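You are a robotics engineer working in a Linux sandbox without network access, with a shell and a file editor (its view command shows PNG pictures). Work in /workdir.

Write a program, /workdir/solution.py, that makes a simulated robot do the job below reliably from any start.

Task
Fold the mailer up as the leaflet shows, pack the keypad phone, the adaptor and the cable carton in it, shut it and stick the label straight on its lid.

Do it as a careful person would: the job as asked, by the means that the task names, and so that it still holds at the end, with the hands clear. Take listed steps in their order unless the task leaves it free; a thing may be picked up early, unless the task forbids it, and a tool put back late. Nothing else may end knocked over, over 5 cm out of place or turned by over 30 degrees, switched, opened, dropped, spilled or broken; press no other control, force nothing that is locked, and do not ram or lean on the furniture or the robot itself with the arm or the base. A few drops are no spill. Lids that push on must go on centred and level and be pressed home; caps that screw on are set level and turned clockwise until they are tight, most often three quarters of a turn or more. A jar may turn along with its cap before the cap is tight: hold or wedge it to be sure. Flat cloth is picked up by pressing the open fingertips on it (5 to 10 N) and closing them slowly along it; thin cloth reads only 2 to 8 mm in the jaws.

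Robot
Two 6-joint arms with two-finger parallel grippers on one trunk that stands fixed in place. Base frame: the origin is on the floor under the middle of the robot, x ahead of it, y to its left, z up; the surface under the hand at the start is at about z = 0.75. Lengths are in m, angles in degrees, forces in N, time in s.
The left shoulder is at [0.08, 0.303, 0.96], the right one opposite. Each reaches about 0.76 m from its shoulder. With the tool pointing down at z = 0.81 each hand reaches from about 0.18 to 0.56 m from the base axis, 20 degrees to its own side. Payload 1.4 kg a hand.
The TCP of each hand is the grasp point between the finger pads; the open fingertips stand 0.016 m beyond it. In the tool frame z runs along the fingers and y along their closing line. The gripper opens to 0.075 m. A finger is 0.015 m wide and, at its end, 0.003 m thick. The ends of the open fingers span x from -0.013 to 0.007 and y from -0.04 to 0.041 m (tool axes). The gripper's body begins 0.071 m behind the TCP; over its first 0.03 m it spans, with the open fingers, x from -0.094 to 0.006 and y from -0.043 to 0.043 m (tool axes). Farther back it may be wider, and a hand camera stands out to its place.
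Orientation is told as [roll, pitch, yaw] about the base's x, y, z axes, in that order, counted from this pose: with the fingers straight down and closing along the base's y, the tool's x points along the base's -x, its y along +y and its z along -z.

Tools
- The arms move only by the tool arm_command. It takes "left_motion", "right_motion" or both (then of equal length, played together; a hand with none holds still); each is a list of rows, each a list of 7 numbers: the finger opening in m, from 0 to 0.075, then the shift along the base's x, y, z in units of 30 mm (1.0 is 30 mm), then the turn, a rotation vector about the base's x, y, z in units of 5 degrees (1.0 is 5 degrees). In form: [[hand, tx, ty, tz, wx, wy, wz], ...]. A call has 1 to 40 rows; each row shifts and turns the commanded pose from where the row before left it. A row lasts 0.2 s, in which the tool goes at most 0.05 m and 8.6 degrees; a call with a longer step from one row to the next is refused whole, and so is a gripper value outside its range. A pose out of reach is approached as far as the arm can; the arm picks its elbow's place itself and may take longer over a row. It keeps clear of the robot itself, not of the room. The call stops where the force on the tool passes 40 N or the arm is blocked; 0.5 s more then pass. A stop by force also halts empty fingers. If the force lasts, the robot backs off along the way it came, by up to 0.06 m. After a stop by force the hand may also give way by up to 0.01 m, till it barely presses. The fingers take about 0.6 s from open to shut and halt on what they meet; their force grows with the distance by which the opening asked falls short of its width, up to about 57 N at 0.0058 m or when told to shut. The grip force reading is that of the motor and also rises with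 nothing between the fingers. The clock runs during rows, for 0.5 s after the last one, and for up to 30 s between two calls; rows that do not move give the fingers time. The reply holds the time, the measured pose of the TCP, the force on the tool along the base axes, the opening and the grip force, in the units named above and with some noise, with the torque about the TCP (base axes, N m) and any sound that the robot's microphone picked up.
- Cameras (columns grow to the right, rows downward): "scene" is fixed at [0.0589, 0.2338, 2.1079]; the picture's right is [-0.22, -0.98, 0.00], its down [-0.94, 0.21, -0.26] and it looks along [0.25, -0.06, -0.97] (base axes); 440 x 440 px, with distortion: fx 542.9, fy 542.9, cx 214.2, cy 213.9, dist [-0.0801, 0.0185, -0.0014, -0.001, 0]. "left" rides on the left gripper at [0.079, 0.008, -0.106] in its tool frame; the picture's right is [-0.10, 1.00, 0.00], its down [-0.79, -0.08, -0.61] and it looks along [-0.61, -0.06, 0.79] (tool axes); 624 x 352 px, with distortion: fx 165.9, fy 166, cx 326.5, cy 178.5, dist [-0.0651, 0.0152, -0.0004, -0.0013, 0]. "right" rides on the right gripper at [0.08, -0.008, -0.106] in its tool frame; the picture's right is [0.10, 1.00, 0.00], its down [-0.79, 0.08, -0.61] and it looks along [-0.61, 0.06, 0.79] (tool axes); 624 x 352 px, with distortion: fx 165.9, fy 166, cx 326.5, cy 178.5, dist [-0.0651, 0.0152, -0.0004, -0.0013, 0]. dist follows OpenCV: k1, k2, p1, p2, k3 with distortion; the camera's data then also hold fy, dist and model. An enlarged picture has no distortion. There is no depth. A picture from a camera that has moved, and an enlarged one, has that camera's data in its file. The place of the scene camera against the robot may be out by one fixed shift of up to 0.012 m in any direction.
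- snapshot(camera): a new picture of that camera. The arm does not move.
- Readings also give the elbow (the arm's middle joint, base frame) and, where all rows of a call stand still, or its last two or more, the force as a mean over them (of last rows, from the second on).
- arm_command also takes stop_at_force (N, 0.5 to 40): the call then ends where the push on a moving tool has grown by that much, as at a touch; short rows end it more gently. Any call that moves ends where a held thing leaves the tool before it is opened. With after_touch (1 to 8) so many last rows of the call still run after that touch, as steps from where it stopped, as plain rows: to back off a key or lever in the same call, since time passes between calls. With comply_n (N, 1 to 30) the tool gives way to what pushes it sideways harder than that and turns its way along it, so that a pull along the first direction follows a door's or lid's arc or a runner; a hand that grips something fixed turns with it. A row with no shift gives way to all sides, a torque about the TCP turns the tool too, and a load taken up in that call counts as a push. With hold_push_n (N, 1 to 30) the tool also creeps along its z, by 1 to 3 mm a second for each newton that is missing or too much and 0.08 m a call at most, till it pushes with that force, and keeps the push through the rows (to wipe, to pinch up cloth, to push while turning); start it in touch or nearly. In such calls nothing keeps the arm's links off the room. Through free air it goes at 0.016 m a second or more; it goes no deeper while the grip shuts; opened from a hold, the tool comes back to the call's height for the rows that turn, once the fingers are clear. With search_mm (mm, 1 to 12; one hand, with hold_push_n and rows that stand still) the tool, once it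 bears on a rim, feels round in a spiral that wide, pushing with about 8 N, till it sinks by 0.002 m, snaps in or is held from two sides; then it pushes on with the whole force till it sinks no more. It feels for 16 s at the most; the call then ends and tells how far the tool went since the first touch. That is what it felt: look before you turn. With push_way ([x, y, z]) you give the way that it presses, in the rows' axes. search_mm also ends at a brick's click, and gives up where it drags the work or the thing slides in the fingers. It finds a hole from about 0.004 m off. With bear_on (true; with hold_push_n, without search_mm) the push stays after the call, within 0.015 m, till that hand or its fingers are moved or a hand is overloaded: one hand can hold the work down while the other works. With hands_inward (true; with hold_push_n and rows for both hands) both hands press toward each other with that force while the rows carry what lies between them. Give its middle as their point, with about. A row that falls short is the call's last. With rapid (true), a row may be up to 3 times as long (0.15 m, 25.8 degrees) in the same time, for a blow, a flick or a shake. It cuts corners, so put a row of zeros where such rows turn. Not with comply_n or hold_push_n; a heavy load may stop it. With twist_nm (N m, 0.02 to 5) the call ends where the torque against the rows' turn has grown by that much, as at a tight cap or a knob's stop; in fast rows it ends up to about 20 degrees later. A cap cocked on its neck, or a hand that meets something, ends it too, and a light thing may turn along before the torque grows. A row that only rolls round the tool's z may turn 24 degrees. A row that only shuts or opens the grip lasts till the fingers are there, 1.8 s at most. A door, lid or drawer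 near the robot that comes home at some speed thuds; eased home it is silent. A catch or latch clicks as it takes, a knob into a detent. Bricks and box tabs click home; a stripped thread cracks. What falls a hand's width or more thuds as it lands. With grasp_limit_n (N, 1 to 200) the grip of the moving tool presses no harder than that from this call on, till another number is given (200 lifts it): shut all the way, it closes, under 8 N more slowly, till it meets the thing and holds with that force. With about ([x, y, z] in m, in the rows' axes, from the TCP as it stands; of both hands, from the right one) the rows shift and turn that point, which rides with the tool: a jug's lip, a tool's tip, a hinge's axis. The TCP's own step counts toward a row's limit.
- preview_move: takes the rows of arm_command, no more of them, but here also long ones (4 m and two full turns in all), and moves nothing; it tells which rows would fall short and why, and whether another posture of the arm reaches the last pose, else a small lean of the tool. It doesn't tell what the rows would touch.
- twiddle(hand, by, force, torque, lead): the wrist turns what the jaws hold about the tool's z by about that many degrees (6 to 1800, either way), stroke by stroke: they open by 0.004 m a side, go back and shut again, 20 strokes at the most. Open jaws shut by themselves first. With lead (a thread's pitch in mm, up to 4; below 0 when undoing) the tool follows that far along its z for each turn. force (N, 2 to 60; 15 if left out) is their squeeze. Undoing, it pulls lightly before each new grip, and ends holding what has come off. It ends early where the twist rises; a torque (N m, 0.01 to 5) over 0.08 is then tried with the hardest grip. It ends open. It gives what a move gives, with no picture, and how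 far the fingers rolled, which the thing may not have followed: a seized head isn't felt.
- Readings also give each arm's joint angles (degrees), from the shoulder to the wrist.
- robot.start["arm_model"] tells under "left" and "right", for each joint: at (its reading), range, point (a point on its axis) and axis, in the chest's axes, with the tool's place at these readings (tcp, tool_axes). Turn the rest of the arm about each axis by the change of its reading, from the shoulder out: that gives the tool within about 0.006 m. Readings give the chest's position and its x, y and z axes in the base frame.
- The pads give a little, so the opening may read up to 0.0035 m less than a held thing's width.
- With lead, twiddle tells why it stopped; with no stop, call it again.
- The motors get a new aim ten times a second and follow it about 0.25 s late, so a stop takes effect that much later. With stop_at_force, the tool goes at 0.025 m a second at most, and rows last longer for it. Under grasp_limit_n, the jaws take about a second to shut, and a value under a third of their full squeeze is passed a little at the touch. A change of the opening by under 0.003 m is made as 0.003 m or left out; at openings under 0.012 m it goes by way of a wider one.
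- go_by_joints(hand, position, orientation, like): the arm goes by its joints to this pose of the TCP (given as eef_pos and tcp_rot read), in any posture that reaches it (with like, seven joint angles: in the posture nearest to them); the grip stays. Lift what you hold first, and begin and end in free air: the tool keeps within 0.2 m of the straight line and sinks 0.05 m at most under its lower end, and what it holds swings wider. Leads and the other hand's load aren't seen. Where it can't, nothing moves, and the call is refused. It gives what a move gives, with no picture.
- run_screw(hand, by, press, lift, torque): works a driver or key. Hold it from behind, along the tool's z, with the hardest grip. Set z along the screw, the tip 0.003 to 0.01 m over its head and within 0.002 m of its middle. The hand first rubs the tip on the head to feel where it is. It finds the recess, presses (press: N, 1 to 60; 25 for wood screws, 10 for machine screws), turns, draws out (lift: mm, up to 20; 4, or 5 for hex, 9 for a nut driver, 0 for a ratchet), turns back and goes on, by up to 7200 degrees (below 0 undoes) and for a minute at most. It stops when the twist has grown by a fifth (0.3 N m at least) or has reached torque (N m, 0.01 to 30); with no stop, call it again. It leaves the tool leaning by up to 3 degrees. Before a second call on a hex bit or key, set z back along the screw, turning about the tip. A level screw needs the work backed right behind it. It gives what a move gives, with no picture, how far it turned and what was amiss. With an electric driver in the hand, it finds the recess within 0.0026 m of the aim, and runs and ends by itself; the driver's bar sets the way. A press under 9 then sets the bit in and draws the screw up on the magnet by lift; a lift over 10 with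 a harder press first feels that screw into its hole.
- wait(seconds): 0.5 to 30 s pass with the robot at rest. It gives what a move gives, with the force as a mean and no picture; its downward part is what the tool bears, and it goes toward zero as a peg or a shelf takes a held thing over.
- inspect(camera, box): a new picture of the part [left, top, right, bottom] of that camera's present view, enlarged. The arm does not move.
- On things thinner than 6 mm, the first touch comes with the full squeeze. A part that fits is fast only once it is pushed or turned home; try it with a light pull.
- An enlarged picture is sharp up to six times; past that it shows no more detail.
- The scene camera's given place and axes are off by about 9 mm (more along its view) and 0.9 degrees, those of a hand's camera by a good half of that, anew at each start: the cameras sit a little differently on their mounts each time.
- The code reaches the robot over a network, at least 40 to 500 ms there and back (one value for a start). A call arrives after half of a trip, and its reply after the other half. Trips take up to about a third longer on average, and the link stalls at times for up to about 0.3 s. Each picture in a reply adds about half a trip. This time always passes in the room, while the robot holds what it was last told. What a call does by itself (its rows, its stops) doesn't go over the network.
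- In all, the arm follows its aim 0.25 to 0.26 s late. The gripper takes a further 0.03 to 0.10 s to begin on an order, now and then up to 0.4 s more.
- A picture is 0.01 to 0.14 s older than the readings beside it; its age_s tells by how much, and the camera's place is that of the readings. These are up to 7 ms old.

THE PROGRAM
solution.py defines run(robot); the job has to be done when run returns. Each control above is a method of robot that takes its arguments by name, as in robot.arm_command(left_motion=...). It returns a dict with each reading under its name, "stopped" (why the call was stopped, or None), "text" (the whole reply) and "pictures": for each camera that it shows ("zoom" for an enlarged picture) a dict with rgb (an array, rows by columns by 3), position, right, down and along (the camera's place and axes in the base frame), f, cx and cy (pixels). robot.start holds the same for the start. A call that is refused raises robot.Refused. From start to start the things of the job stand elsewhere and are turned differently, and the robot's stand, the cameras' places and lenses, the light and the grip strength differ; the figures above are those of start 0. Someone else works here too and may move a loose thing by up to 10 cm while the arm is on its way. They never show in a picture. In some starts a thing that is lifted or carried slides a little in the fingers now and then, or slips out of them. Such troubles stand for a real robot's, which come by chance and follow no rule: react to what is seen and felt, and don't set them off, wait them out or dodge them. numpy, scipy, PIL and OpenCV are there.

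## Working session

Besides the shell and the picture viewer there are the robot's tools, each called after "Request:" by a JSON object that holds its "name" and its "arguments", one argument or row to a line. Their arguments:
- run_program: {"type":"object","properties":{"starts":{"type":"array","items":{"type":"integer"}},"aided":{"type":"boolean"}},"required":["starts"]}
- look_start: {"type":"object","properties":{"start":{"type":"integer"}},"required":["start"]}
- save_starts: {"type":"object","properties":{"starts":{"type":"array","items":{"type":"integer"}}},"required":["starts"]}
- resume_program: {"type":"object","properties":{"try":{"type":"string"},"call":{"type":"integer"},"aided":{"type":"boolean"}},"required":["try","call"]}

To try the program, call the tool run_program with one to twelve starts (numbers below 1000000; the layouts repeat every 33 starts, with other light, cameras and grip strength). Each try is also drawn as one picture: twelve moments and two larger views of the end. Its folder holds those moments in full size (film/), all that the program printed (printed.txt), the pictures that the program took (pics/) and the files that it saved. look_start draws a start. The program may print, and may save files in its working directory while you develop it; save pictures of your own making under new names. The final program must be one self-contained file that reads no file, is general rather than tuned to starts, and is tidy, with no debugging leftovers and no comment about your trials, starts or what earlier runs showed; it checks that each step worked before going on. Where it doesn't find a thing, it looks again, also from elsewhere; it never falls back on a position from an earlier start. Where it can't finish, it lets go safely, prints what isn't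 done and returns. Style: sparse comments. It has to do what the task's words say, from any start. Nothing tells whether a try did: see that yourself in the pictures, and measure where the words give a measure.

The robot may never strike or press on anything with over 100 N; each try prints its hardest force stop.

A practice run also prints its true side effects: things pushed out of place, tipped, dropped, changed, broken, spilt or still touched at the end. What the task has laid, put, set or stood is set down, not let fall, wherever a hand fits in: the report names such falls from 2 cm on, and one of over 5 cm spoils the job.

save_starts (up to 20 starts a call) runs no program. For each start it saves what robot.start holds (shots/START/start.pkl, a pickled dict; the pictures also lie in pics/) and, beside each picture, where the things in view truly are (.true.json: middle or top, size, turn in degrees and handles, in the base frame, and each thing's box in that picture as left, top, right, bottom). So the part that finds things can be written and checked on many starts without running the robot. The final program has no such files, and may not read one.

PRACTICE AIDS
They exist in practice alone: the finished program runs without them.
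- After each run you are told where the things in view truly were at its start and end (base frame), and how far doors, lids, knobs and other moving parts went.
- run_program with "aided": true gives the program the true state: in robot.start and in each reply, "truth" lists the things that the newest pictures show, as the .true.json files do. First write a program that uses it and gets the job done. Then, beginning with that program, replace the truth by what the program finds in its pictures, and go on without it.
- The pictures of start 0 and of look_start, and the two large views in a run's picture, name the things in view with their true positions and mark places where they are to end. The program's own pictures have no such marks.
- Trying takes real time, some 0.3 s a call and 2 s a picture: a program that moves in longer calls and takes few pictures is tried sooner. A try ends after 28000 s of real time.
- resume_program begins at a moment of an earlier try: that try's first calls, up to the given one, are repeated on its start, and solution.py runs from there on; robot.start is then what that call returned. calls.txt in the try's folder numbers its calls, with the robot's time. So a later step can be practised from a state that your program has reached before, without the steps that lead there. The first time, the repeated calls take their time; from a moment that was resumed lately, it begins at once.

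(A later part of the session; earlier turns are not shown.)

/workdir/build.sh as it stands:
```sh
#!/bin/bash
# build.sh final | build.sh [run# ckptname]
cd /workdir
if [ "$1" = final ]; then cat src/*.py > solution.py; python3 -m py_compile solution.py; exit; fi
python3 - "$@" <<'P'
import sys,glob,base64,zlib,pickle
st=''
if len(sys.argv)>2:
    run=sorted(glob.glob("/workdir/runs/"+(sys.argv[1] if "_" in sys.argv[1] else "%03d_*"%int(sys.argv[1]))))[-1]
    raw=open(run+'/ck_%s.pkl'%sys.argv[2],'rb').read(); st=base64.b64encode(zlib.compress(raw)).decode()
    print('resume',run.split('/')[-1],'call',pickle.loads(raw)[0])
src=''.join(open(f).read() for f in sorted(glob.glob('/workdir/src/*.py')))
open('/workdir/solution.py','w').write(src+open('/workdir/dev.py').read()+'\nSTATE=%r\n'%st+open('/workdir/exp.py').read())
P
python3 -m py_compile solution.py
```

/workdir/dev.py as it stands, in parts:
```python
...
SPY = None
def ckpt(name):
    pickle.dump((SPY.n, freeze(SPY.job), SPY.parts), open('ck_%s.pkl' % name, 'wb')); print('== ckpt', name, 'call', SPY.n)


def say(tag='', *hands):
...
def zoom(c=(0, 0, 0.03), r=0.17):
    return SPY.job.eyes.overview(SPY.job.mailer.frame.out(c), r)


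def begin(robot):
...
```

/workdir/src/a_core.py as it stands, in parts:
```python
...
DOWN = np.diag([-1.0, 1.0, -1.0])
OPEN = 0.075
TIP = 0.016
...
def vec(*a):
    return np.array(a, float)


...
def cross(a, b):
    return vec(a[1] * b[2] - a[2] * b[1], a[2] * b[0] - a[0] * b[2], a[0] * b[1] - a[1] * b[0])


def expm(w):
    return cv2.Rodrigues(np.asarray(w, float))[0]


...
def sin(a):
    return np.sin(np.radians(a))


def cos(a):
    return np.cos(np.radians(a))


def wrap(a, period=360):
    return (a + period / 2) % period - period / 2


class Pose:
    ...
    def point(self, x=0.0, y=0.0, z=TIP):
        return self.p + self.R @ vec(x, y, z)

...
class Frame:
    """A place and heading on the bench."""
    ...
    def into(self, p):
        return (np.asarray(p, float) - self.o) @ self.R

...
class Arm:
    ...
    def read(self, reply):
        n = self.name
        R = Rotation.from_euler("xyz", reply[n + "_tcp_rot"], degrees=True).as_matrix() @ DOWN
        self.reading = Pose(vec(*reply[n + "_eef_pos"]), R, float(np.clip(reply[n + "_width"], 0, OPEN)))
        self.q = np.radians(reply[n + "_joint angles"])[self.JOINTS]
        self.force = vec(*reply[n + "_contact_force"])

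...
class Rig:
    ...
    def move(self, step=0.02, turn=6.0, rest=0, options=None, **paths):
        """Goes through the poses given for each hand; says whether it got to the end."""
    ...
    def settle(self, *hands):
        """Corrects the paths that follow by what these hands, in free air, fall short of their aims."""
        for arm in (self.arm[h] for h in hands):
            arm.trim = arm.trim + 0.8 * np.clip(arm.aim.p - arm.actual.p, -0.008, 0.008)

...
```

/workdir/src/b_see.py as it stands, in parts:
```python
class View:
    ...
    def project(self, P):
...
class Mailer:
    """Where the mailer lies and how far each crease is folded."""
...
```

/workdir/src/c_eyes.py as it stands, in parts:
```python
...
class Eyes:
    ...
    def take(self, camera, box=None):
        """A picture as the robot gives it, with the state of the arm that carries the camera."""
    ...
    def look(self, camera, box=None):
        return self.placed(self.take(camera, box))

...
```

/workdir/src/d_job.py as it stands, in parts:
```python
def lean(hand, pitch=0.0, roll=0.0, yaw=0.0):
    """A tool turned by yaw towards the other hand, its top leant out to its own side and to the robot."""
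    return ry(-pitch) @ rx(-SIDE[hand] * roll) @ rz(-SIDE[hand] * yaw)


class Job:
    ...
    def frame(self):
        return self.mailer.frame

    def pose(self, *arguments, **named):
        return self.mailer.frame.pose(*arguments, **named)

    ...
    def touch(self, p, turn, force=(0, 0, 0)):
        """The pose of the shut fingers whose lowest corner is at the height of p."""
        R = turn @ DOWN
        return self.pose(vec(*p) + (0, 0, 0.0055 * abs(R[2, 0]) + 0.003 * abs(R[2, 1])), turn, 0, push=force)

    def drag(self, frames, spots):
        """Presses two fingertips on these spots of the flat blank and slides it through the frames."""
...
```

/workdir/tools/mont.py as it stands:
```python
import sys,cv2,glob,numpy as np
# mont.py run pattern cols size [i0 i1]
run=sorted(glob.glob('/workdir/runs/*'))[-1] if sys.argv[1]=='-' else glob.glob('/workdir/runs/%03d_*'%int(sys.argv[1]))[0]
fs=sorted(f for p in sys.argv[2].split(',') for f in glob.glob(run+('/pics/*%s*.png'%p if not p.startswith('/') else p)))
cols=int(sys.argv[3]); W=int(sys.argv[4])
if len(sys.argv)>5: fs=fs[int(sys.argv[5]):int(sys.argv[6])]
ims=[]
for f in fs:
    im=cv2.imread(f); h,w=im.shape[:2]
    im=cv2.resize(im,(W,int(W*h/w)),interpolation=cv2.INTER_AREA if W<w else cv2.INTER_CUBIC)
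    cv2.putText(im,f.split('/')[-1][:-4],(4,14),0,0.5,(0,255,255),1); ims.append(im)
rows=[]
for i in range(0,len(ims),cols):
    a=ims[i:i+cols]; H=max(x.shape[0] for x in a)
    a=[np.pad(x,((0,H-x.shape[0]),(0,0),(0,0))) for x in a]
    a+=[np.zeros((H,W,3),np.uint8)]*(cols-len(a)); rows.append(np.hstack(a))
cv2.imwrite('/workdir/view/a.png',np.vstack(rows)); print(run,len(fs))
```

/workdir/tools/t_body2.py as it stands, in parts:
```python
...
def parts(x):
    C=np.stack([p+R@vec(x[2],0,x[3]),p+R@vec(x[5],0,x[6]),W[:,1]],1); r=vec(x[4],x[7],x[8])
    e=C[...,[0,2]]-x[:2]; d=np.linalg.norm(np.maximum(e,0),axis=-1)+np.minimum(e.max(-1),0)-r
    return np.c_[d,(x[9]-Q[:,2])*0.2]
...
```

Request:
{"name": "resume_program", "arguments": {
  "try": "024_start22",
  "call": 63,
  "aided": true
}}

```text
start 22: the program ran to its end; ended at 131 s after 17 calls; force stops 0; side effects: mp box is still touched; picture: runs/026_start22/film.png
truly, at the start (base frame, m): mailer middle [0.383, -0.005, 0.751], turned -96.0 degrees; keypad phone middle [0.407, 0.303, 0.758], turned 165.0 degrees; mailer inside top [0.387, -0.005, 0.753], turned -96.0 degrees; adaptor middle [0.557, 0.204, 0.761], turned -84.0 degrees; cable carton middle [0.68, 0.129, 0.759], turned 166.0 degrees; label middle [0.544, -0.313, 0.825], turned -106.0 degrees; mailer right front ear middle [0.287, -0.111, 0.751], turned to -0.0 degrees (shut 90.0, open 0.0); mailer right outer wall middle [0.369, -0.132, 0.751], turned to -0.0 degrees (shut 90.0, open 0.0); mailer right wall top middle [0.365, -0.166, 0.751], turned to 0.0 degrees (shut 90.0, open 0.0); mailer front wall middle [0.299, 0.005, 0.751], turned to -0.0 degrees (shut 90.0, open 0.0); mailer right inner wall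 middle [0.361, -0.2, 0.751], turned to 0.0 degrees (shut 90.0, open 0.0); mailer right back ear middle [0.454, -0.13, 0.751], turned to 0.0 degrees (shut 90.0, open 0.0); mailer back wall middle [0.468, -0.014, 0.751], turned to -0.0 degrees (shut 90.0, open 0.0); mailer left front ear middle [0.313, 0.12, 0.751], turned to -0.0 degrees (shut 90.0, open 0.0); mailer left wall top middle [0.401, 0.157, 0.751], turned to 0.0 degrees (shut 90.0, open 0.0); mailer left inner wall middle [0.405, 0.191, 0.751], turned to 0.0 degrees (shut 90.0, open 0.0)
truly, at the end (base frame, m): mailer middle [0.415, -0.005, 0.751], turned -93.0 degrees; keypad phone middle [0.407, 0.303, 0.758], turned 165.0 degrees; mailer inside top [0.419, -0.005, 0.753], turned -93.0 degrees; adaptor middle [0.557, 0.204, 0.761], turned -84.0 degrees; cable carton middle [0.68, 0.129, 0.759], turned 166.0 degrees; label middle [0.544, -0.313, 0.825], turned -106.0 degrees; mailer left outer wall middle [0.421, 0.122, 0.752], turned to 0.0 degrees (shut 90.0, open 0.0); mailer left back ear middle [0.504, 0.107, 0.752], turned to 0.1 degrees (shut 90.0, open 0.0); mailer back wall middle [0.5, -0.009, 0.751], turned to 0.0 degrees (shut 90.0, open 0.0); mailer left wall top middle [0.423, 0.157, 0.752], turned to -0.0 degrees (shut 90.0, open 0.0); mailer front wall middle [0.329, -0.001, 0.752], turned to 0.4 degrees (shut 90.0, open 0.0); mailer right front ear middle [0.325, -0.117, 0.752], turned to 0.0 degrees (shut 90.0, open 0.0); mailer left front ear middle [0.336, 0.116, 0.752], turned to 0.0 degrees (shut 90.0, open 0.0); mailer left inner wall middle [0.425, 0.192, 0.752], turned to -0.0 degrees (shut 90.0, open 0.0); mailer left lid wing middle [0.589, 0.094, 0.752], turned to 0.0 degrees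 (shut 90.0, open 0.0); mailer right outer wall middle [0.408, -0.132, 0.752], turned to 0.0 degrees (shut 90.0, open 0.0)
truly, parts that move: mailer right front ear turns from 90 (shut) to 0 (open) degrees: -0 at the start, -0 to -0 on the way, 0 at the end; mailer right outer wall turns from 90 (shut) to 0 (open) degrees: -0 at the start, -0 to 0.1 on the way, 0 at the end; mailer right wall top turns from 90 (shut) to 0 (open) degrees: 0 at the start, 0 to 0 on the way, 0 at the end; mailer front wall turns from 90 (shut) to 0 (open) degrees: -0 at the start, -0 to 0.6 on the way, 0.4 at the end; mailer right inner wall turns from 90 (shut) to 0 (open) degrees: 0 at the start, 0 to 0 on the way, 0 at the end; mailer right back ear turns from 90 (shut) to 0 (open) degrees: 0 at the start, 0 to 0.1 on the way, 0.1 at the end; mailer back wall turns from 90 (shut) to 0 (open) degrees: -0 at the start, -0 to -0 on the way, 0 at the end; mailer left front ear turns from 90 (shut) to 0 (open) degrees: -0 at the start, -0 to -0 on the way, 0 at the end
65 over L[31 60 13] F[0 -1 1] w0 R[-127 -50 14] F[0 0 1] w0 m[10 -2 2] -0 
66 down L[25 64 -1] F[1 -1 20] w0 R[-128 -50 2] F[0 0 6] w0 m[10 -2 1] -0 
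67 in L[25 64 -1] F[1 0 19] w0 R[-114 -51 3] F[-4 -2 0] w0 m[12 -3 1] 1 
68 unload R[-113 -51 4] F[-5 -1 0] w0 m[12 -3 1] 1 
69 a21 R[-85 -41 24] F[-1 -2 0] w0 m[13 -3 1] 1 
70 a42 R[-79 -45 36] F[-3 -2 -1] w0 m[13 -3 1] 1 
71 off R[-140 -50 21] F[1 2 -1] w0 m[13 -3 1] 1 
== ckpt pried call 71
72 low R[-137 -51 6] F[0 1 1] w0 m[13 -3 1] 1 
73 under R[-115 -50 6] F[-1 -2 0] w0 m[13 -3 1] 1 
74 arc30 R[-99 -49 25] F[-1 -1 -2] w0 m[13 -3 1] 1 
75 arc60 R[-81 -48 45] F[0 1 -1] w0 m[13 -3 1] 1 
76 arc90 R[-58 -50 50] F[-2 -2 0] w0 m[13 -3 1] 1 
77 arc130 R[-25 -49 41] F[-2 0 0] w0 m[13 -3 1] 1 
78 arc168 R[-6 -50 16] F[-3 -1 0] w0 m[13 -3 1] 1 
79 back R[-80 -50 87] F[1 0 -1] w0 m[13 -3 1] 1 
== ckpt front call 80
```

```bash
cd /workdir && cat > exp.py <<'E'
def finger(j,p,turn,w,away,force=(0,0,0)):
    R=turn@DOWN; s=np.sign(R[:,1]@vec(*away))
    low=0.0055*abs(R[2,0])+max(0,-0.003*s*R[2,1])
    return j.pose(vec(*p)+(0,0,low),turn,w,(0,s*w/2,TIP),force)
def pry(j,h,edge,inward,length,turn,w=OPEN,top=40,F=5,talk=True):
    rig=j.rig; e=vec(*edge,0); d=vec(*inward,0); up=vec(0,0,1)
    at=lambda s,z,f=0,fz=0,a=0: finger(j,e+s*d+z*up,expm(np.radians(a)*cross(up,d))@turn,w,-d,f*d+fz*up)
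    rig.move(0.04,7.5,**{h:at(-0.008,0.06)})
    rig.move(0.015,**{h:at(-0.008,0.012)}); rig.settle(h); say('over',h)
    rig.move(0.01,**{h:[at(-0.008,0),at(-0.008,0,0,-7)]}); say('down',h)
    rig.move(0.01,**{h:[at(0,0,F*k/4,-7) for k in (1,2,3,4)]}); say('in',h)
    for zs in ((-6,-5,-4),(-3.3,-2.6,-2),(-1.4,-0.7,0),(0.7,1.4,2)):
        rig.move(0.01,**{h:[at(0,0,F,z) for z in zs]}); say('unload',h)
    A=lambda a,f=F: at(length*(1-cos(a)),length*sin(a),f*cos(a),-f*sin(a)+1,0.2*a)
    for k in (1,2,3):
        rig.move(0.02,**{h:[A(top*(k-0.5)/3),A(top*k/3)]}); say('a%d'%(top*k/3),h)
    rig.move(0.02,**{h:[A(top,0),at(-0.02,length*sin(top))]}); say('off',h)
    rig.move(0.04,**{h:at(-0.02,0.09)})
def run(robot):
    j=begin(robot); rig=j.rig; L,R='left','right'
    TL=lean(L,5,35,60)
    H=lambda z,f=(0,0,0): j.touch((0.032,0.06,z),TL,f)
    rig.move(0.04,7.5,left=H(0.08))
    rig.move(0.015,left=H(0.012)); rig.settle(L)
    rig.move(0.01,left=[H(0.003),H(0.003,(0,0,-18))]); say('down',L)
    ckpt('held')
    pry(j,R,(-0.1162,-0.05),(1,0),0.062,lean(R,6,10,90))
    ckpt('front')
    pry(j,R,(0.18,-0.1385),(0,1),0.054,lean(R,25,6,0))
    ckpt('wing')
    zoom()
E
./build.sh 24 cal
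```

```text
resume 024_start22 call 63
```

Request:
{"name": "resume_program", "arguments": {
  "try": "024_start22",
  "call": 63,
  "aided": true
}}

```text
start 22: the program ran to its end; ended at 144 s after 30 calls; force stops 0; side effects: mp box is still touched; picture: runs/027_start22/film.png
truly, at the start (base frame, m): mailer middle [0.383, -0.005, 0.751], turned -96.0 degrees; keypad phone middle [0.407, 0.303, 0.758], turned 165.0 degrees; mailer inside top [0.387, -0.005, 0.753], turned -96.0 degrees; adaptor middle [0.557, 0.204, 0.761], turned -84.0 degrees; cable carton middle [0.68, 0.129, 0.759], turned 166.0 degrees; label middle [0.544, -0.313, 0.825], turned -106.0 degrees; mailer right front ear middle [0.287, -0.111, 0.751], turned to -0.0 degrees (shut 90.0, open 0.0); mailer right outer wall middle [0.369, -0.132, 0.751], turned to -0.0 degrees (shut 90.0, open 0.0); mailer right wall top middle [0.365, -0.166, 0.751], turned to 0.0 degrees (shut 90.0, open 0.0); mailer front wall middle [0.299, 0.005, 0.751], turned to -0.0 degrees (shut 90.0, open 0.0); mailer right inner wall middle [0.361, -0.2, 0.751], turned to 0.0 degrees (shut 90.0, open 0.0); mailer right back ear middle [0.454, -0.13, 0.751], turned to 0.0 degrees (shut 90.0, open 0.0); mailer back wall middle [0.468, -0.014, 0.751], turned to -0.0 degrees (shut 90.0, open 0.0); mailer left front ear middle [0.313, 0.12, 0.751], turned to -0.0 degrees (shut 90.0, open 0.0); mailer left wall top middle [0.401, 0.157, 0.751], turned to 0.0 degrees (shut 90.0, open 0.0); mailer left inner wall middle [0.405, 0.191, 0.751], turned to 0.0 degrees (shut 90.0, open 0.0)
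truly, at the end (base frame, m): mailer middle [0.42, -0.006, 0.751], turned -89.0 degrees; keypad phone middle [0.407, 0.303, 0.758], turned 165.0 degrees; mailer inside top [0.424, -0.006, 0.753], turned -89.0 degrees; adaptor middle [0.557, 0.204, 0.761], turned -84.0 degrees; cable carton middle [0.68, 0.129, 0.759], turned 166.0 degrees; label middle [0.544, -0.313, 0.825], turned -106.0 degrees; mailer left outer wall middle [0.419, 0.121, 0.751], turned to 0.0 degrees (shut 90.0, open 0.0); mailer left back ear middle [0.503, 0.111, 0.752], turned to 0.1 degrees (shut 90.0, open 0.0); mailer back wall middle [0.505, -0.005, 0.751], turned to 0.0 degrees (shut 90.0, open 0.0); mailer left wall top middle [0.418, 0.156, 0.752], turned to -0.0 degrees (shut 90.0, open 0.0); mailer right lid wing middle [0.59, -0.112, 0.752], turned to -0.2 degrees (shut 90.0, open 0.0); mailer left front ear middle [0.335, 0.109, 0.752], turned to 0.0 degrees (shut 90.0, open 0.0); mailer right back ear middle [0.505, -0.122, 0.752], turned to 0.2 degrees (shut 90.0, open 0.0); mailer left inner wall middle [0.418, 0.19, 0.752], turned to -0.0 degrees (shut 90.0, open 0.0); mailer front wall middle [0.334, -0.007, 0.752], turned to 0.3 degrees (shut 90.0, open 0.0); mailer left lid wing middle [0.588, 0.103, 0.752], turned to 0.0 degrees (shut 90.0, open 0.0)
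truly, parts that move: mailer right front ear turns from 90 (shut) to 0 (open) degrees: -0 at the start, -0 to -0 on the way, 0 at the end; mailer right outer wall turns from 90 (shut) to 0 (open) degrees: -0 at the start, -0 to 0.1 on the way, 0.1 at the end; mailer right wall top turns from 90 (shut) to 0 (open) degrees: 0 at the start, 0 to 0 on the way, 0 at the end; mailer front wall turns from 90 (shut) to 0 (open) degrees: -0 at the start, -0 to 0.3 on the way, 0.3 at the end; mailer right inner wall turns from 90 (shut) to 0 (open) degrees: 0 at the start, 0 to 0 on the way, 0 at the end; mailer right back ear turns from 90 (shut) to 0 (open) degrees: 0 at the start, 0 to 0.2 on the way, 0.2 at the end; mailer back wall turns from 90 (shut) to 0 (open) degrees: -0 at the start, -0 to 2.4 on the way, 0 at the end; mailer left front ear turns from 90 (shut) to 0 (open) degrees: -0 at the start, -0 to -0 on the way, 0 at the end
66 down L[26 65 -1] F[2 1 23] w0 m[10 -2 1] -0 
== ckpt held call 66
68 over R[-87 -50 17] F[0 0 0] w75 m[10 -2 1] -0 
69 down R[-89 -51 5] F[0 0 10] w75 m[10 -2 1] -0 
70 in R[-75 -55 7] F[-4 -2 3] w75 m[12 -3 1] 1 
71 unload R[-74 -54 8] F[-3 0 2] w75 m[12 -3 1] 1 
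72 unload R[-74 -55 8] F[-6 -1 0] w75 m[12 -3 1] 1 
73 unload R[-74 -55 8] F[-5 -2 -1] w75 m[12 -3 1] 1 
74 unload R[-73 -55 9] F[-5 -2 -1] w75 m[12 -3 1] 1 
75 a13 R[-57 -46 20] F[-1 0 -1] w75 m[13 -3 1] 1 
76 a26 R[-45 -44 34] F[-1 -1 -1] w75 m[13 -3 1] 1 
77 a40 R[-42 -47 41] F[-2 -2 0] w75 m[13 -3 1] 1 
78 off R[-101 -50 44] F[3 2 -1] w75 m[13 -3 1] 1 
== ckpt front call 79
81 over R[178 -111 21] F[1 0 1] w75 m[13 -3 1] 1 
82 down R[176 -112 4] F[-4 -1 10] w75 m[13 -3 1] 1 
83 in R[173 -100 5] F[-3 -6 5] w75 m[13 -3 1] 1 
84 unload R[173 -96 6] F[-1 -4 5] w75 m[13 -3 1] 1 
85 unload R[173 -93 7] F[-2 -5 0] w75 m[13 -3 1] 1 
86 unload R[178 -90 11] F[-2 -5 -1] w75 m[15 -4 1] 3 rlwg=3
87 unload R[184 -85 16] F[2 -2 -1] w75 m[18 -4 1] 4 rlwg=5
88 a13 R[184 -84 22] F[-2 -5 0] w75 m[18 -4 1] 5 bw=2 rlwg=11
89 a26 R[173 -61 26] F[-5 -3 0] w75 m[18 -4 1] 5 
90 a40 R[171 -60 28] F[-4 -1 0] w75 m[18 -4 1] 5 
91 off R[179 -119 38] F[4 1 -1] w75 m[18 -4 1] 5 
== ckpt wing call 92
```

```bash
cd /workdir && python3 - <<'P'
s=open('exp.py').read()
s=s[:s.index('def pry')]+'''
def close(j,h,p,r=0.016):
    a=j.arm[h]; v=j.eyes.look(h); px=v.project(p); d=r*v.f[0]/np.linalg.norm(p-v.o)
    d=max(d,26); j.eyes.look(h,(px[0]-d*1.5,px[1]-d,px[0]+d*1.5,px[1]+d))
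def pry(j,h,edge,inward,length,turn,w=OPEN,top=40,F=5,talk=True):
    rig=j.rig; e=vec(*edge,0); d=vec(*inward,0); up=vec(0,0,1)
    at=lambda s,z,f=0,fz=0,a=0: finger(j,e+s*d+z*up,expm(np.radians(a)*cross(up,d))@turn,w,-d,f*d+fz*up)
    C=lambda: j.eyes.take(h,BOX)
    rig.move(0.04,7.5,**{h:at(-0.008,0.06)})
    rig.move(0.015,**{h:at(-0.008,0.012)}); rig.settle(h); say('over',h)
    rig.move(0.01,**{h:[at(-0.008,0),at(-0.008,0,0,-7)]}); say('down',h); C()
    rig.move(0.01,**{h:[at(0,0,F*k/4,-7) for k in (1,2,3,4)]}); say('in',h); C()
    for zs in ((-6,-5,-4,-3.3,-2.6,-2),(-1.4,-0.7,0),(0.7,1.4,2),(3,4)):
        rig.move(0.01,**{h:[at(0,0,F,z) for z in zs]}); say('unload',h); C()
    rig.move(0.04,**{h:at(-0.02,0.09)})
BOX=(345,135,405,185)
def run(robot):
    j=begin(robot); rig=j.rig; L,R='left','right'
    pry(j,R,(-0.1162+0.00,-0.05),(1,0),0.062,lean(R,12,10,90))
'''
open('exp.py','w').write(s)
P
./build.sh 27 held
```

```text
resume 027_start22 call 66
```

Request:
{"name": "resume_program", "arguments": {
  "try": "027_start22",
  "call": 66,
  "aided": true
}}

```text
start 22: the program ran to its end; ended at 121 s after 15 calls; force stops 0; side effects: mp box is still touched; picture: runs/028_start22/film.png
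truly, at the start (base frame, m): mailer middle [0.383, -0.005, 0.751], turned -96.0 degrees; keypad phone middle [0.407, 0.303, 0.758], turned 165.0 degrees; mailer inside top [0.387, -0.005, 0.753], turned -96.0 degrees; adaptor middle [0.557, 0.204, 0.761], turned -84.0 degrees; cable carton middle [0.68, 0.129, 0.759], turned 166.0 degrees; label middle [0.544, -0.313, 0.825], turned -106.0 degrees; mailer right front ear middle [0.287, -0.111, 0.751], turned to -0.0 degrees (shut 90.0, open 0.0); mailer right outer wall middle [0.369, -0.132, 0.751], turned to -0.0 degrees (shut 90.0, open 0.0); mailer right wall top middle [0.365, -0.166, 0.751], turned to 0.0 degrees (shut 90.0, open 0.0); mailer front wall middle [0.299, 0.005, 0.751], turned to -0.0 degrees (shut 90.0, open 0.0); mailer right inner wall middle [0.361, -0.2, 0.751], turned to 0.0 degrees (shut 90.0, open 0.0); mailer right back ear middle [0.454, -0.13, 0.751], turned to 0.0 degrees (shut 90.0, open 0.0); mailer back wall middle [0.468, -0.014, 0.751], turned to -0.0 degrees (shut 90.0, open 0.0); mailer left front ear middle [0.313, 0.12, 0.751], turned to -0.0 degrees (shut 90.0, open 0.0); mailer left wall top middle [0.401, 0.157, 0.751], turned to 0.0 degrees (shut 90.0, open 0.0); mailer left inner wall middle [0.405, 0.191, 0.751], turned to 0.0 degrees (shut 90.0, open 0.0)
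truly, at the end (base frame, m): mailer middle [0.415, -0.005, 0.751], turned -93.0 degrees; keypad phone middle [0.407, 0.303, 0.758], turned 165.0 degrees; mailer inside top [0.419, -0.005, 0.753], turned -93.0 degrees; adaptor middle [0.557, 0.204, 0.761], turned -84.0 degrees; cable carton middle [0.68, 0.129, 0.759], turned 166.0 degrees; label middle [0.544, -0.313, 0.825], turned -106.0 degrees; mailer left outer wall middle [0.421, 0.123, 0.751], turned to 0.0 degrees (shut 90.0, open 0.0); mailer left back ear middle [0.505, 0.107, 0.752], turned to 0.1 degrees (shut 90.0, open 0.0); mailer back wall middle [0.5, -0.009, 0.752], turned to 0.0 degrees (shut 90.0, open 0.0); mailer left wall top middle [0.423, 0.157, 0.752], turned to -0.0 degrees (shut 90.0, open 0.0); mailer left front ear middle [0.337, 0.116, 0.752], turned to 0.0 degrees (shut 90.0, open 0.0); mailer front wall middle [0.329, 0.0, 0.752], turned to 0.7 degrees (shut 90.0, open 0.0); mailer right front ear middle [0.324, -0.116, 0.752], turned to 0.0 degrees (shut 90.0, open 0.0); mailer left inner wall middle [0.425, 0.192, 0.752], turned to -0.0 degrees (shut 90.0, open 0.0); mailer left lid wing middle [0.59, 0.094, 0.752], turned to 0.0 degrees (shut 90.0, open 0.0); mailer lid middle [0.584, -0.014, 0.752], turned to -0.0 degrees (shut 90.0, open 0.0)
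truly, parts that move: mailer right front ear turns from 90 (shut) to 0 (open) degrees: -0 at the start, -0 to -0 on the way, 0 at the end; mailer right outer wall turns from 90 (shut) to 0 (open) degrees: -0 at the start, -0 to -0 on the way, 0 at the end; mailer right wall top turns from 90 (shut) to 0 (open) degrees: 0 at the start, 0 to 0 on the way, 0 at the end; mailer front wall turns from 90 (shut) to 0 (open) degrees: -0 at the start, -0 to 1.1 on the way, 0.7 at the end; mailer right inner wall turns from 90 (shut) to 0 (open) degrees: 0 at the start, 0 to 0 on the way, 0 at the end; mailer right back ear turns from 90 (shut) to 0 (open) degrees: 0 at the start, 0 to 0 on the way, 0 at the end; mailer back wall turns from 90 (shut) to 0 (open) degrees: -0 at the start, -0 to -0 on the way, 0 at the end; mailer left front ear turns from 90 (shut) to 0 (open) degrees: -0 at the start, -0 to -0 on the way, 0 at the end
68 over R[-87 -50 22] F[-1 0 0] w75 m[10 -2 1] -0 
69 down R[-90 -51 10] F[0 0 10] w75 m[10 -2 1] -0 
71 in R[-85 -53 10] F[-6 -1 7] w75 m[10 -2 1] -0 
73 unload R[-76 -54 13] F[-3 -2 0] w75 m[11 -2 1] 1 
75 unload R[-75 -54 13] F[-4 0 -1] w75 m[12 -3 1] 1 
77 unload R[-74 -54 14] F[-4 0 -1] w75 m[12 -3 1] 1 
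79 unload R[-74 -54 15] F[-5 -2 -1] w75 m[12 -3 1] 1
```

```bash
cd /workdir && python3 tools/mont.py - zoom 3 420
```

```text
/workdir/runs/028_start22 6
```

View /workdir/view/a.png

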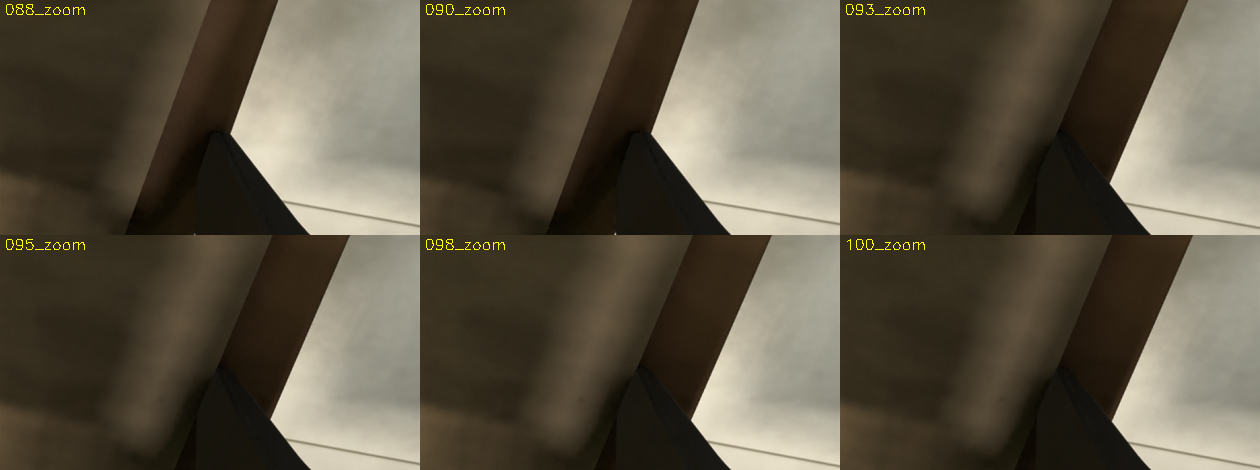

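```bash
cd /workdir && python3 - <<'P'
s=open('exp.py').read()
s=s.replace("""    rig.move(0.01,**{h:[at(-0.008,0),at(-0.008,0,0,-7)]}); say('down',h); C()
    rig.move(0.01,**{h:[at(0,0,F*k/4,-7) for k in (1,2,3,4)]}); say('in',h); C()
    for zs in ((-6,-5,-4,-3.3,-2.6,-2),(-1.4,-0.7,0),(0.7,1.4,2),(3,4)):
        rig.move(0.01,**{h:[at(0,0,F,z) for z in zs]}); say('unload',h); C()
""","""    rig.move(0.01,**{h:[at(-0.005,0),at(-0.005,0,0,-7)]+[at(0,0,F*k/4,-7) for k in (1,2,3,4)]}); say('in',h)
    rig.move(0.01,**{h:[at(0,0,F,z) for z in (-6,-5,-4,-3.3,-2.6,-2,-1.4,-0.7,0)]}); say('unload',h)
    for z in (2,4,6,8,10,13,16,20,25,30):
        a=np.degrees(np.arcsin(z/62))
        rig.move(0.002,**{h:at(length*(1-cos(a)),z/1000,F*cos(a),-F*sin(a))}); say('z%d'%z,h)
        if z in (6,13,25): C()
""").replace("lean(R,12,10,90))","lean(R,8,5,90),F=8)")
open('exp.py','w').write(s)
P
./build.sh 27 held
```

```text
resume 027_start22 call 66
```

Request:
{"name": "resume_program", "arguments": {
  "try": "027_start22",
  "call": 66,
  "aided": true
}}

```text
start 22: the program ran to its end; ended at 128 s after 18 calls; force stops 0; side effects: mp box is still touched; picture: runs/029_start22/film.png
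truly, at the start (base frame, m): mailer middle [0.383, -0.005, 0.751], turned -96.0 degrees; keypad phone middle [0.407, 0.303, 0.758], turned 165.0 degrees; mailer inside top [0.387, -0.005, 0.753], turned -96.0 degrees; adaptor middle [0.557, 0.204, 0.761], turned -84.0 degrees; cable carton middle [0.68, 0.129, 0.759], turned 166.0 degrees; label middle [0.544, -0.313, 0.825], turned -106.0 degrees; mailer right front ear middle [0.287, -0.111, 0.751], turned to -0.0 degrees (shut 90.0, open 0.0); mailer right outer wall middle [0.369, -0.132, 0.751], turned to -0.0 degrees (shut 90.0, open 0.0); mailer right wall top middle [0.365, -0.166, 0.751], turned to 0.0 degrees (shut 90.0, open 0.0); mailer front wall middle [0.299, 0.005, 0.751], turned to -0.0 degrees (shut 90.0, open 0.0); mailer right inner wall middle [0.361, -0.2, 0.751], turned to 0.0 degrees (shut 90.0, open 0.0); mailer right back ear middle [0.454, -0.13, 0.751], turned to 0.0 degrees (shut 90.0, open 0.0); mailer back wall middle [0.468, -0.014, 0.751], turned to -0.0 degrees (shut 90.0, open 0.0); mailer left front ear middle [0.313, 0.12, 0.751], turned to -0.0 degrees (shut 90.0, open 0.0); mailer left wall top middle [0.401, 0.157, 0.751], turned to 0.0 degrees (shut 90.0, open 0.0); mailer left inner wall middle [0.405, 0.191, 0.751], turned to 0.0 degrees (shut 90.0, open 0.0)
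truly, at the end (base frame, m): mailer middle [0.423, -0.008, 0.751], turned -88.0 degrees; keypad phone middle [0.407, 0.303, 0.758], turned 165.0 degrees; mailer inside top [0.427, -0.008, 0.753], turned -88.0 degrees; adaptor middle [0.557, 0.204, 0.761], turned -84.0 degrees; cable carton middle [0.68, 0.129, 0.759], turned 166.0 degrees; label middle [0.544, -0.313, 0.825], turned -106.0 degrees; mailer left outer wall middle [0.419, 0.12, 0.752], turned to 0.0 degrees (shut 90.0, open 0.0); mailer left back ear middle [0.503, 0.111, 0.752], turned to 0.1 degrees (shut 90.0, open 0.0); mailer back wall middle [0.509, -0.005, 0.752], turned to 0.1 degrees (shut 90.0, open 0.0); mailer left wall top middle [0.418, 0.154, 0.752], turned to -0.0 degrees (shut 90.0, open 0.0); mailer left front ear middle [0.335, 0.105, 0.752], turned to 0.0 degrees (shut 90.0, open 0.0); mailer front wall middle [0.338, -0.011, 0.752], turned to -0.0 degrees (shut 90.0, open 0.0); mailer left inner wall middle [0.416, 0.189, 0.752], turned to -0.0 degrees (shut 90.0, open 0.0); mailer right front ear middle [0.343, -0.127, 0.752], turned to 0.0 degrees (shut 90.0, open 0.0); mailer left lid wing middle [0.589, 0.105, 0.752], turned to 0.0 degrees (shut 90.0, open 0.0); mailer lid middle [0.592, -0.002, 0.752], turned to -0.1 degrees (shut 90.0, open 0.0)
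truly, parts that move: mailer right front ear turns from 90 (shut) to 0 (open) degrees: -0 at the start, -0 to -0 on the way, 0 at the end; mailer right outer wall turns from 90 (shut) to 0 (open) degrees: -0 at the start, -0 to 0.6 on the way, 0.6 at the end; mailer right wall top turns from 90 (shut) to 0 (open) degrees: 0 at the start, 0 to 0 on the way, 0 at the end; mailer front wall turns from 90 (shut) to 0 (open) degrees: -0 at the start, -0 to 0.1 on the way, -0 at the end; mailer right inner wall turns from 90 (shut) to 0 (open) degrees: 0 at the start, 0 to 0 on the way, 0 at the end; mailer right back ear turns from 90 (shut) to 0 (open) degrees: 0 at the start, 0 to 0 on the way, 0 at the end; mailer back wall turns from 90 (shut) to 0 (open) degrees: -0 at the start, -0 to 0.1 on the way, 0.1 at the end; mailer left front ear turns from 90 (shut) to 0 (open) degrees: -0 at the start, -0 to -0 on the way, 0 at the end
68 over R[-86 -49 18] F[-1 0 1] w75 m[10 -2 1] -0 
69 in R[-69 -57 9] F[-5 -2 3] w75 m[16 -4 1] 3 
70 unload R[-31 -37 24] F[0 0 0] w75 m[21 -6 1] 6 
71 z2 R[-30 -37 26] F[0 2 0] w75 m[21 -6 1] 6 
72 z4 R[-30 -37 28] F[1 1 0] w75 m[21 -6 1] 6 
73 z6 R[-29 -36 29] F[1 1 -1] w75 m[21 -6 1] 6 
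75 z8 R[-31 -39 31] F[0 0 -1] w75 m[21 -6 1] 6 
76 z10 R[-31 -39 32] F[1 1 -1] w75 m[21 -6 1] 6 
77 z13 R[-34 -41 33] F[-1 -2 -1] w75 m[21 -6 1] 6 
79 z16 R[-34 -41 34] F[-1 -1 0] w75 m[21 -6 1] 6 
80 z20 R[-34 -42 36] F[1 2 -1] w75 m[21 -6 1] 6 
81 z25 R[-36 -43 39] F[0 0 -1] w75 m[21 -6 1] 6 
83 z30 R[-36 -45 40] F[-1 0 0] w75 m[21 -6 1] 6
```

```bash
cd /workdir && sed -i 's/lean(R,8,5,90),F=8)/lean(R,12,10,90),F=4.5)/; s/for z in (2,4,6,8,10,13,16,20,25,30)/for z in (2,4,6,8,10,13,16,20,25,30,35)/' exp.py && ./build.sh 27 held
```

```text
resume 027_start22 call 66
```

Request:
{"name": "resume_program", "arguments": {
  "try": "027_start22",
  "call": 66,
  "aided": true
}}

```text
start 22: the program ran to its end; ended at 129 s after 19 calls; force stops 0; side effects: mp box is still touched; picture: runs/030_start22/film.png
truly, at the start (base frame, m): mailer middle [0.383, -0.005, 0.751], turned -96.0 degrees; keypad phone middle [0.407, 0.303, 0.758], turned 165.0 degrees; mailer inside top [0.387, -0.005, 0.753], turned -96.0 degrees; adaptor middle [0.557, 0.204, 0.761], turned -84.0 degrees; cable carton middle [0.68, 0.129, 0.759], turned 166.0 degrees; label middle [0.544, -0.313, 0.825], turned -106.0 degrees; mailer right front ear middle [0.287, -0.111, 0.751], turned to -0.0 degrees (shut 90.0, open 0.0); mailer right outer wall middle [0.369, -0.132, 0.751], turned to -0.0 degrees (shut 90.0, open 0.0); mailer right wall top middle [0.365, -0.166, 0.751], turned to 0.0 degrees (shut 90.0, open 0.0); mailer front wall middle [0.299, 0.005, 0.751], turned to -0.0 degrees (shut 90.0, open 0.0); mailer right inner wall middle [0.361, -0.2, 0.751], turned to 0.0 degrees (shut 90.0, open 0.0); mailer right back ear middle [0.454, -0.13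, 0.751], turned to 0.0 degrees (shut 90.0, open 0.0); mailer back wall middle [0.468, -0.014, 0.751], turned to -0.0 degrees (shut 90.0, open 0.0); mailer left front ear middle [0.313, 0.12, 0.751], turned to -0.0 degrees (shut 90.0, open 0.0); mailer left wall top middle [0.401, 0.157, 0.751], turned to 0.0 degrees (shut 90.0, open 0.0); mailer left inner wall middle [0.405, 0.191, 0.751], turned to 0.0 degrees (shut 90.0, open 0.0)
truly, at the end (base frame, m): mailer middle [0.414, -0.004, 0.751], turned -93.0 degrees; keypad phone middle [0.407, 0.303, 0.758], turned 165.0 degrees; mailer inside top [0.418, -0.005, 0.753], turned -93.0 degrees; adaptor middle [0.557, 0.204, 0.761], turned -84.0 degrees; cable carton middle [0.68, 0.129, 0.759], turned 166.0 degrees; label middle [0.544, -0.313, 0.825], turned -106.0 degrees; mailer left outer wall middle [0.421, 0.123, 0.752], turned to 0.0 degrees (shut 90.0, open 0.0); mailer left back ear middle [0.505, 0.107, 0.752], turned to 0.1 degrees (shut 90.0, open 0.0); mailer back wall middle [0.499, -0.01, 0.751], turned to 0.0 degrees (shut 90.0, open 0.0); mailer left wall top middle [0.424, 0.158, 0.752], turned to -0.0 degrees (shut 90.0, open 0.0); mailer left front ear middle [0.337, 0.117, 0.752], turned to 0.0 degrees (shut 90.0, open 0.0); mailer front wall middle [0.329, 0.001, 0.752], turned to 0.6 degrees (shut 90.0, open 0.0); mailer left inner wall middle [0.426, 0.192, 0.752], turned to -0.0 degrees (shut 90.0, open 0.0); mailer right front ear middle [0.323, -0.116, 0.752], turned to 0.0 degrees (shut 90.0, open 0.0); mailer left lid wing middle [0.59, 0.093, 0.752], turned to 0.0 degrees (shut 90.0, open 0.0); mailer lid middle [0.583, -0.015, 0.752], turned to -0.0 degrees (shut 90.0, open 0.0)
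truly, parts that move: mailer right front ear turns from 90 (shut) to 0 (open) degrees: -0 at the start, -0 to -0 on the way, 0 at the end; mailer right outer wall turns from 90 (shut) to 0 (open) degrees: -0 at the start, -0 to -0 on the way, 0 at the end; mailer right wall top turns from 90 (shut) to 0 (open) degrees: 0 at the start, 0 to 0 on the way, 0 at the end; mailer front wall turns from 90 (shut) to 0 (open) degrees: -0 at the start, -0 to 3.8 on the way, 0.6 at the end; mailer right inner wall turns from 90 (shut) to 0 (open) degrees: 0 at the start, 0 to 0 on the way, 0 at the end; mailer right back ear turns from 90 (shut) to 0 (open) degrees: 0 at the start, 0 to 0 on the way, 0 at the end; mailer back wall turns from 90 (shut) to 0 (open) degrees: -0 at the start, -0 to -0 on the way, 0 at the end; mailer left front ear turns from 90 (shut) to 0 (open) degrees: -0 at the start, -0 to -0 on the way, 0 at the end
68 over R[-86 -50 22] F[-1 1 1] w75 m[10 -2 1] -0 
69 in R[-84 -52 10] F[-6 1 10] w75 m[10 -2 1] -0 
70 unload R[-76 -52 13] F[-4 0 -1] w75 m[10 -2 1] -0 
71 z2 R[-76 -52 13] F[-3 0 0] w75 m[11 -2 1] -0 
72 z4 R[-76 -52 13] F[-3 -1 -2] w75 m[11 -2 1] -0 
73 z6 R[-76 -52 15] F[-4 0 -2] w75 m[11 -2 1] -0 fw=2
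75 z8 R[-76 -52 16] F[-3 0 -2] w75 m[11 -2 1] -0 fw=3
76 z10 R[-76 -52 17] F[-3 -1 -3] w75 m[11 -2 1] 1 fw=4
77 z13 R[-67 -51 23] F[-1 0 -2] w75 m[11 -2 1] 1 
79 z16 R[-59 -46 32] F[-1 1 -3] w75 m[11 -2 1] 1 
80 z20 R[-56 -44 35] F[0 0 -1] w75 m[11 -2 1] 1 
81 z25 R[-56 -45 38] F[0 1 -1] w75 m[11 -2 1] 1 
83 z30 R[-55 -47 41] F[-1 0 -1] w75 m[11 -2 1] 1 
84 z35 R[-53 -48 48] F[-1 -1 0] w75 m[11 -2 1] 1
```

```bash
cd /workdir && cat runs/014*/printed.txt | cut -c1-110 | tail -32; cat runs/017*/printed.txt | cut -c1-130 | tail -14
```

```text
4 ready tip [ -79 -155    3] F [-1 -3  3] w0 m [0 0 1] -96.0 0 rfe=15
5 push 60 tip [ -82 -128   22] F [ 0 -5  2] w0 m [0 0 1] -96.0 0 rfe=34
6 back tip [ -82 -136    4] F [ 0 -5  3] w0 m [0 0 1] -96.0 0 rfe=13
7 push 80 tip [ -84 -112   29] F [-1 -2 -1] w0 m [0 0 1] -96.0 0 rfe=57
8 back tip [ -77 -127    8] F [-1 -1  1] w0 m [0 0 1] -96.0 0 rfe=32
9 push 100 tip [-83 -97  33] F [-1 -2 -1] w0 m [ 0 -1  1] -96.0 0 rfe=77
10 back tip [ -76 -126   11] F [-1  1  1] w0 m [ 0 -1  1] -96.0 0 rfe=38
11 push 120 tip [-84 -84  35] F [-1 -2  0] w0 m [ 0 -1  1] -96.0 0 rfe=102
12 back tip [ -77 -124    9] F [-1  1  2] w0 m [ 1 -1  1] -96.0 0 rfe=51
13 push 140 tip [-84 -71  31] F [-1 -3  1] w0 m [ 1 -1  1] -96.0 0 rfe=128
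14 back tip [ -77 -125   10] F [-1  0  0] w0 m [ 1 -1  1] -96.0 0 rfe=67
15 push 160 tip [-83 -62  23] F [-1 -2  1] w0 m [ 1 -1  1] -96.0 0 rfe=149
16 back tip [ -76 -125   10] F [0 0 1] w0 m [ 1 -2  1] -96.0 0 rfe=78
57 up L[-3 195 86] F[2 -2 -1] w75 m[8 5 2] 0 
True
60 over R[ 3 -197 16] F[0 -1 2] w75 m[8 5 2] 0 
61 down R[ 3 -197 1] F[-1 -1 14] w75 m[8 5 2] 0 
62 shut R[ 3 -197 0] F[-1 -4 16] w73 m[8 5 2] 0 
3.0
63 a5 R[ 4 -184 3] F[1 -1 12] w37 m[8 2 1] 0 
64 a10 R[ 5 -177 3] F[1 2 6] w6 m[8 -5 2] 0 
65 a20 R[ 4 -177 3] F[-3 1 6] w0 m[9 -9 1] 0 
66 a30 R[ 3 -185 4] F[-1 -1 2] w0 m[6 -18 2] 0 
67 a40 R[ 1 -185 4] F[-3 -3 2] w0 m[6 -19 2] 0 
68 a50 R[ 0 -181 9] F[-2 -2 1] w0 m[6 -19 2] 0 
69 open R[-2 -198 34] F[4 2 6] w74 m[6 -19 2] 0 
70 up R[-2 -194 90] F[2 3 0] w75 m[5 -16 2] -1 
```

```bash
cd /workdir && cat >> dev.py <<'E'


def cheat(gauge=(0.010, -0.002)):
    m = SPY.parts['mailer']; j = SPY.job
    j.mailer = Mailer(Frame(m['centre'][0] - gauge[0], m['centre'][1] - gauge[1], wrap(m['yaw'] + 90)), j.mailer.folds)
E
cat > exp.py <<'E'
def finger(j,p,turn,w,away,force=(0,0,0)):
    R=turn@DOWN; s=np.sign(R[:,1]@vec(*away))
    low=0.0055*abs(R[2,0])+max(0,-0.003*s*R[2,1])
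    return j.pose(vec(*p)+(0,0,low),turn,w,(0,s*w/2,TIP),force)
def run(robot):
    j=begin(robot); rig=j.rig; L,R='left','right'
    f=j.frame
    j.drag([Frame(f.o[0]-0.032,f.o[1],f.yaw)],{L:(0.03,0.085),R:(0.03,-0.085)})
    zoom(); cheat(); print(j.frame.o,j.frame.yaw)
    TL=lean(L,5,35,60)
    H=lambda z,f=(0,0,0): j.touch((0.032,0.06,z),TL,f)
    P=lambda u,z,p=15,f=(0,0,0): finger(j,(u,-0.05,z),lean(R,p,10,90),0,(-1,0,0),f)
    rig.move(0.04,7.5,left=H(0.08),right=P(-0.13,0.06))
    rig.move(0.015,left=H(0.012),right=P(-0.13,0.02)); rig.settle(L,R)
    rig.move(0.01,left=[H(0.003),H(0.003,(0,0,-18))],right=P(-0.13,-0.018)); say('down',L,R)
    rig.move(0.005,right=[P(-0.114,-0.018),P(-0.114,-0.018,f=(4,0,0))]); say('in',R)
    for z in (-0.012,-0.006,0,0.006,0.012,0.018,0.024):
        rig.move(0.004,right=P(-0.114+max(0,z)*0.3,z,f=(4,0,0))); say('z%d'%(z*1000),R)
    def arc(a,r=0.045): return j.pose((-0.054-r*cos(a)-0.004*sin(a),-0.05,0.0015+r*sin(a)+0.005*max(0,-cos(a))),lean(R,15-10*a/170,10,90),0)
    for a0,a1 in ((35,60),(60,90),(90,110),(110,130),(130,150),(150,170),(170,185)):
        rig.move(0.006,right=[arc(a) for a in np.linspace(a0,a1,4)]); say('arc%d %s'%(a1,np.round(j.frame.into(arc(a1).point())*1000)),R)
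    rig.move(0.008,right=[arc(a) for a in (150,130,110,90,75)]+[arc(75,0.09)]); say('back',R)
    zoom(); ckpt('front')
E
./build.sh 24 cal
```

```text
resume 024_start22 call 63
```

Request:
{"name": "resume_program", "arguments": {
  "try": "024_start22",
  "call": 63,
  "aided": true
}}

```text
start 22: the program ran to its end; ended at 143 s after 25 calls; force stops 0; side effects: mp box is still touched; picture: runs/031_start22/film.png
truly, at the start (base frame, m): mailer middle [0.383, -0.005, 0.751], turned -96.0 degrees; keypad phone middle [0.407, 0.303, 0.758], turned 165.0 degrees; mailer inside top [0.387, -0.005, 0.753], turned -96.0 degrees; adaptor middle [0.557, 0.204, 0.761], turned -84.0 degrees; cable carton middle [0.68, 0.129, 0.759], turned 166.0 degrees; label middle [0.544, -0.313, 0.825], turned -106.0 degrees; mailer right front ear middle [0.287, -0.111, 0.751], turned to -0.0 degrees (shut 90.0, open 0.0); mailer right outer wall middle [0.369, -0.132, 0.751], turned to -0.0 degrees (shut 90.0, open 0.0); mailer right wall top middle [0.365, -0.166, 0.751], turned to 0.0 degrees (shut 90.0, open 0.0); mailer front wall middle [0.299, 0.005, 0.751], turned to -0.0 degrees (shut 90.0, open 0.0); mailer right inner wall middle [0.361, -0.2, 0.751], turned to 0.0 degrees (shut 90.0, open 0.0); mailer right back ear middle [0.454, -0.13, 0.751], turned to 0.0 degrees (shut 90.0, open 0.0); mailer back wall middle [0.468, -0.014, 0.751], turned to -0.0 degrees (shut 90.0, open 0.0); mailer left front ear middle [0.313, 0.12, 0.751], turned to -0.0 degrees (shut 90.0, open 0.0); mailer left wall top middle [0.401, 0.157, 0.751], turned to 0.0 degrees (shut 90.0, open 0.0); mailer left inner wall middle [0.405, 0.191, 0.751], turned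 to 0.0 degrees (shut 90.0, open 0.0)
truly, at the end (base frame, m): mailer middle [0.396, -0.007, 0.751], turned -91.0 degrees; keypad phone middle [0.407, 0.303, 0.758], turned 165.0 degrees; mailer inside top [0.4, -0.008, 0.753], turned -91.0 degrees; adaptor middle [0.557, 0.204, 0.761], turned -84.0 degrees; cable carton middle [0.68, 0.129, 0.759], turned 166.0 degrees; label middle [0.544, -0.313, 0.825], turned -106.0 degrees; mailer left outer wall middle [0.398, 0.12, 0.752], turned to 0.0 degrees (shut 90.0, open 0.0); mailer left back ear middle [0.482, 0.108, 0.752], turned to 0.1 degrees (shut 90.0, open 0.0); mailer back wall middle [0.481, -0.009, 0.752], turned to 0.0 degrees (shut 90.0, open 0.0); mailer left wall top middle [0.398, 0.155, 0.752], turned to -0.0 degrees (shut 90.0, open 0.0); mailer front wall middle [0.311, -0.006, 0.752], turned to -0.0 degrees (shut 90.0, open 0.0); mailer right front ear middle [0.31, -0.122, 0.752], turned to 0.0 degrees (shut 90.0, open 0.0); mailer left front ear middle [0.313, 0.11, 0.752], turned to 0.0 degrees (shut 90.0, open 0.0); mailer left inner wall middle [0.399, 0.189, 0.752], turned to -0.0 degrees (shut 90.0, open 0.0); mailer left lid wing middle [0.567, 0.098, 0.752], turned to 0.0 degrees (shut 90.0, open 0.0); mailer lid middle [0.565, -0.01, 0.752], turned to -0.0 degrees (shut 90.0, open 0.0)
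truly, parts that move: mailer right front ear turns from 90 (shut) to 0 (open) degrees: -0 at the start, -0 to -0 on the way, 0 at the end; mailer right outer wall turns from 90 (shut) to 0 (open) degrees: -0 at the start, -0 to 0.1 on the way, 0.1 at the end; mailer right wall top turns from 90 (shut) to 0 (open) degrees: 0 at the start, 0 to 0 on the way, 0 at the end; mailer front wall turns from 90 (shut) to 0 (open) degrees: -0 at the start, -0 to 10.4 on the way, -0 at the end; mailer right inner wall turns from 90 (shut) to 0 (open) degrees: 0 at the start, 0 to 0 on the way, 0 at the end; mailer right back ear turns from 90 (shut) to 0 (open) degrees: 0 at the start, 0 to 0.2 on the way, 0.2 at the end; mailer back wall turns from 90 (shut) to 0 (open) degrees: -0 at the start, -0 to 0.1 on the way, 0 at the end; mailer left front ear turns from 90 (shut) to 0 (open) degrees: -0 at the start, -0 to -0 on the way, 0 at the end
[ 0.381 -0.002  0.75 ] -4.0
71 down L[28 63 0] F[0 2 22] w0 R[-130 -51 -17] F[0 -1 1] w0 m[10 -1 1] 0 
72 in R[-112 -51 -15] F[-5 -1 0] w0 m[11 -2 1] 1 
73 z-12 R[-112 -52 -11] F[-3 0 -4] w0 m[11 -2 1] 1 fw=4
74 z-6 R[-111 -52 -6] F[-3 -1 -3] w0 m[11 -2 2] 1 fw=8
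75 z0 R[-110 -53 0] F[-2 -1 -4] w0 m[12 -3 2] 2 fw=10
76 z6 R[-109 -55 6] F[-2 -1 -4] w0 m[13 -3 2] 2 fw=10
77 z12 R[-108 -57 11] F[-2 -1 -3] w0 m[14 -4 2] 3 fw=10
78 z18 R[-94 -50 27] F[0 1 -2] w0 m[15 -4 1] 3 
79 z24 R[-88 -43 34] F[-1 0 -2] w0 m[15 -4 1] 3 
80 arc60 [-80. -50. 40.] R[-80 -50 41] F[-1 0 -1] w0 m[15 -4 1] 3 
81 arc90 [-58. -50. 46.] R[-58 -50 47] F[-2 -2 0] w0 m[15 -4 1] 3 
82 arc110 [-42. -50. 45.] R[-43 -50 46] F[-1 -1 0] w0 m[15 -4 1] 3 
83 arc130 [-28. -50. 39.] R[-29 -49 39] F[-3 -2 -1] w0 m[15 -4 1] 3 
84 arc150 [-17. -50. 28.] R[-18 -49 30] F[-3 -2 1] w0 m[15 -4 1] 3 
85 arc170 [-10. -50. 14.] R[-10 -49 16] F[-2 -2 1] w0 m[15 -4 1] 3 
86 arc185 [-9. -50. 3.] R[-10 -48 5] F[-2 -1 1] w0 m[15 -4 1] 3 
87 back R[-81 -51 90] F[0 0 -2] w0 m[15 -4 1] 3 
== ckpt front call 88
```

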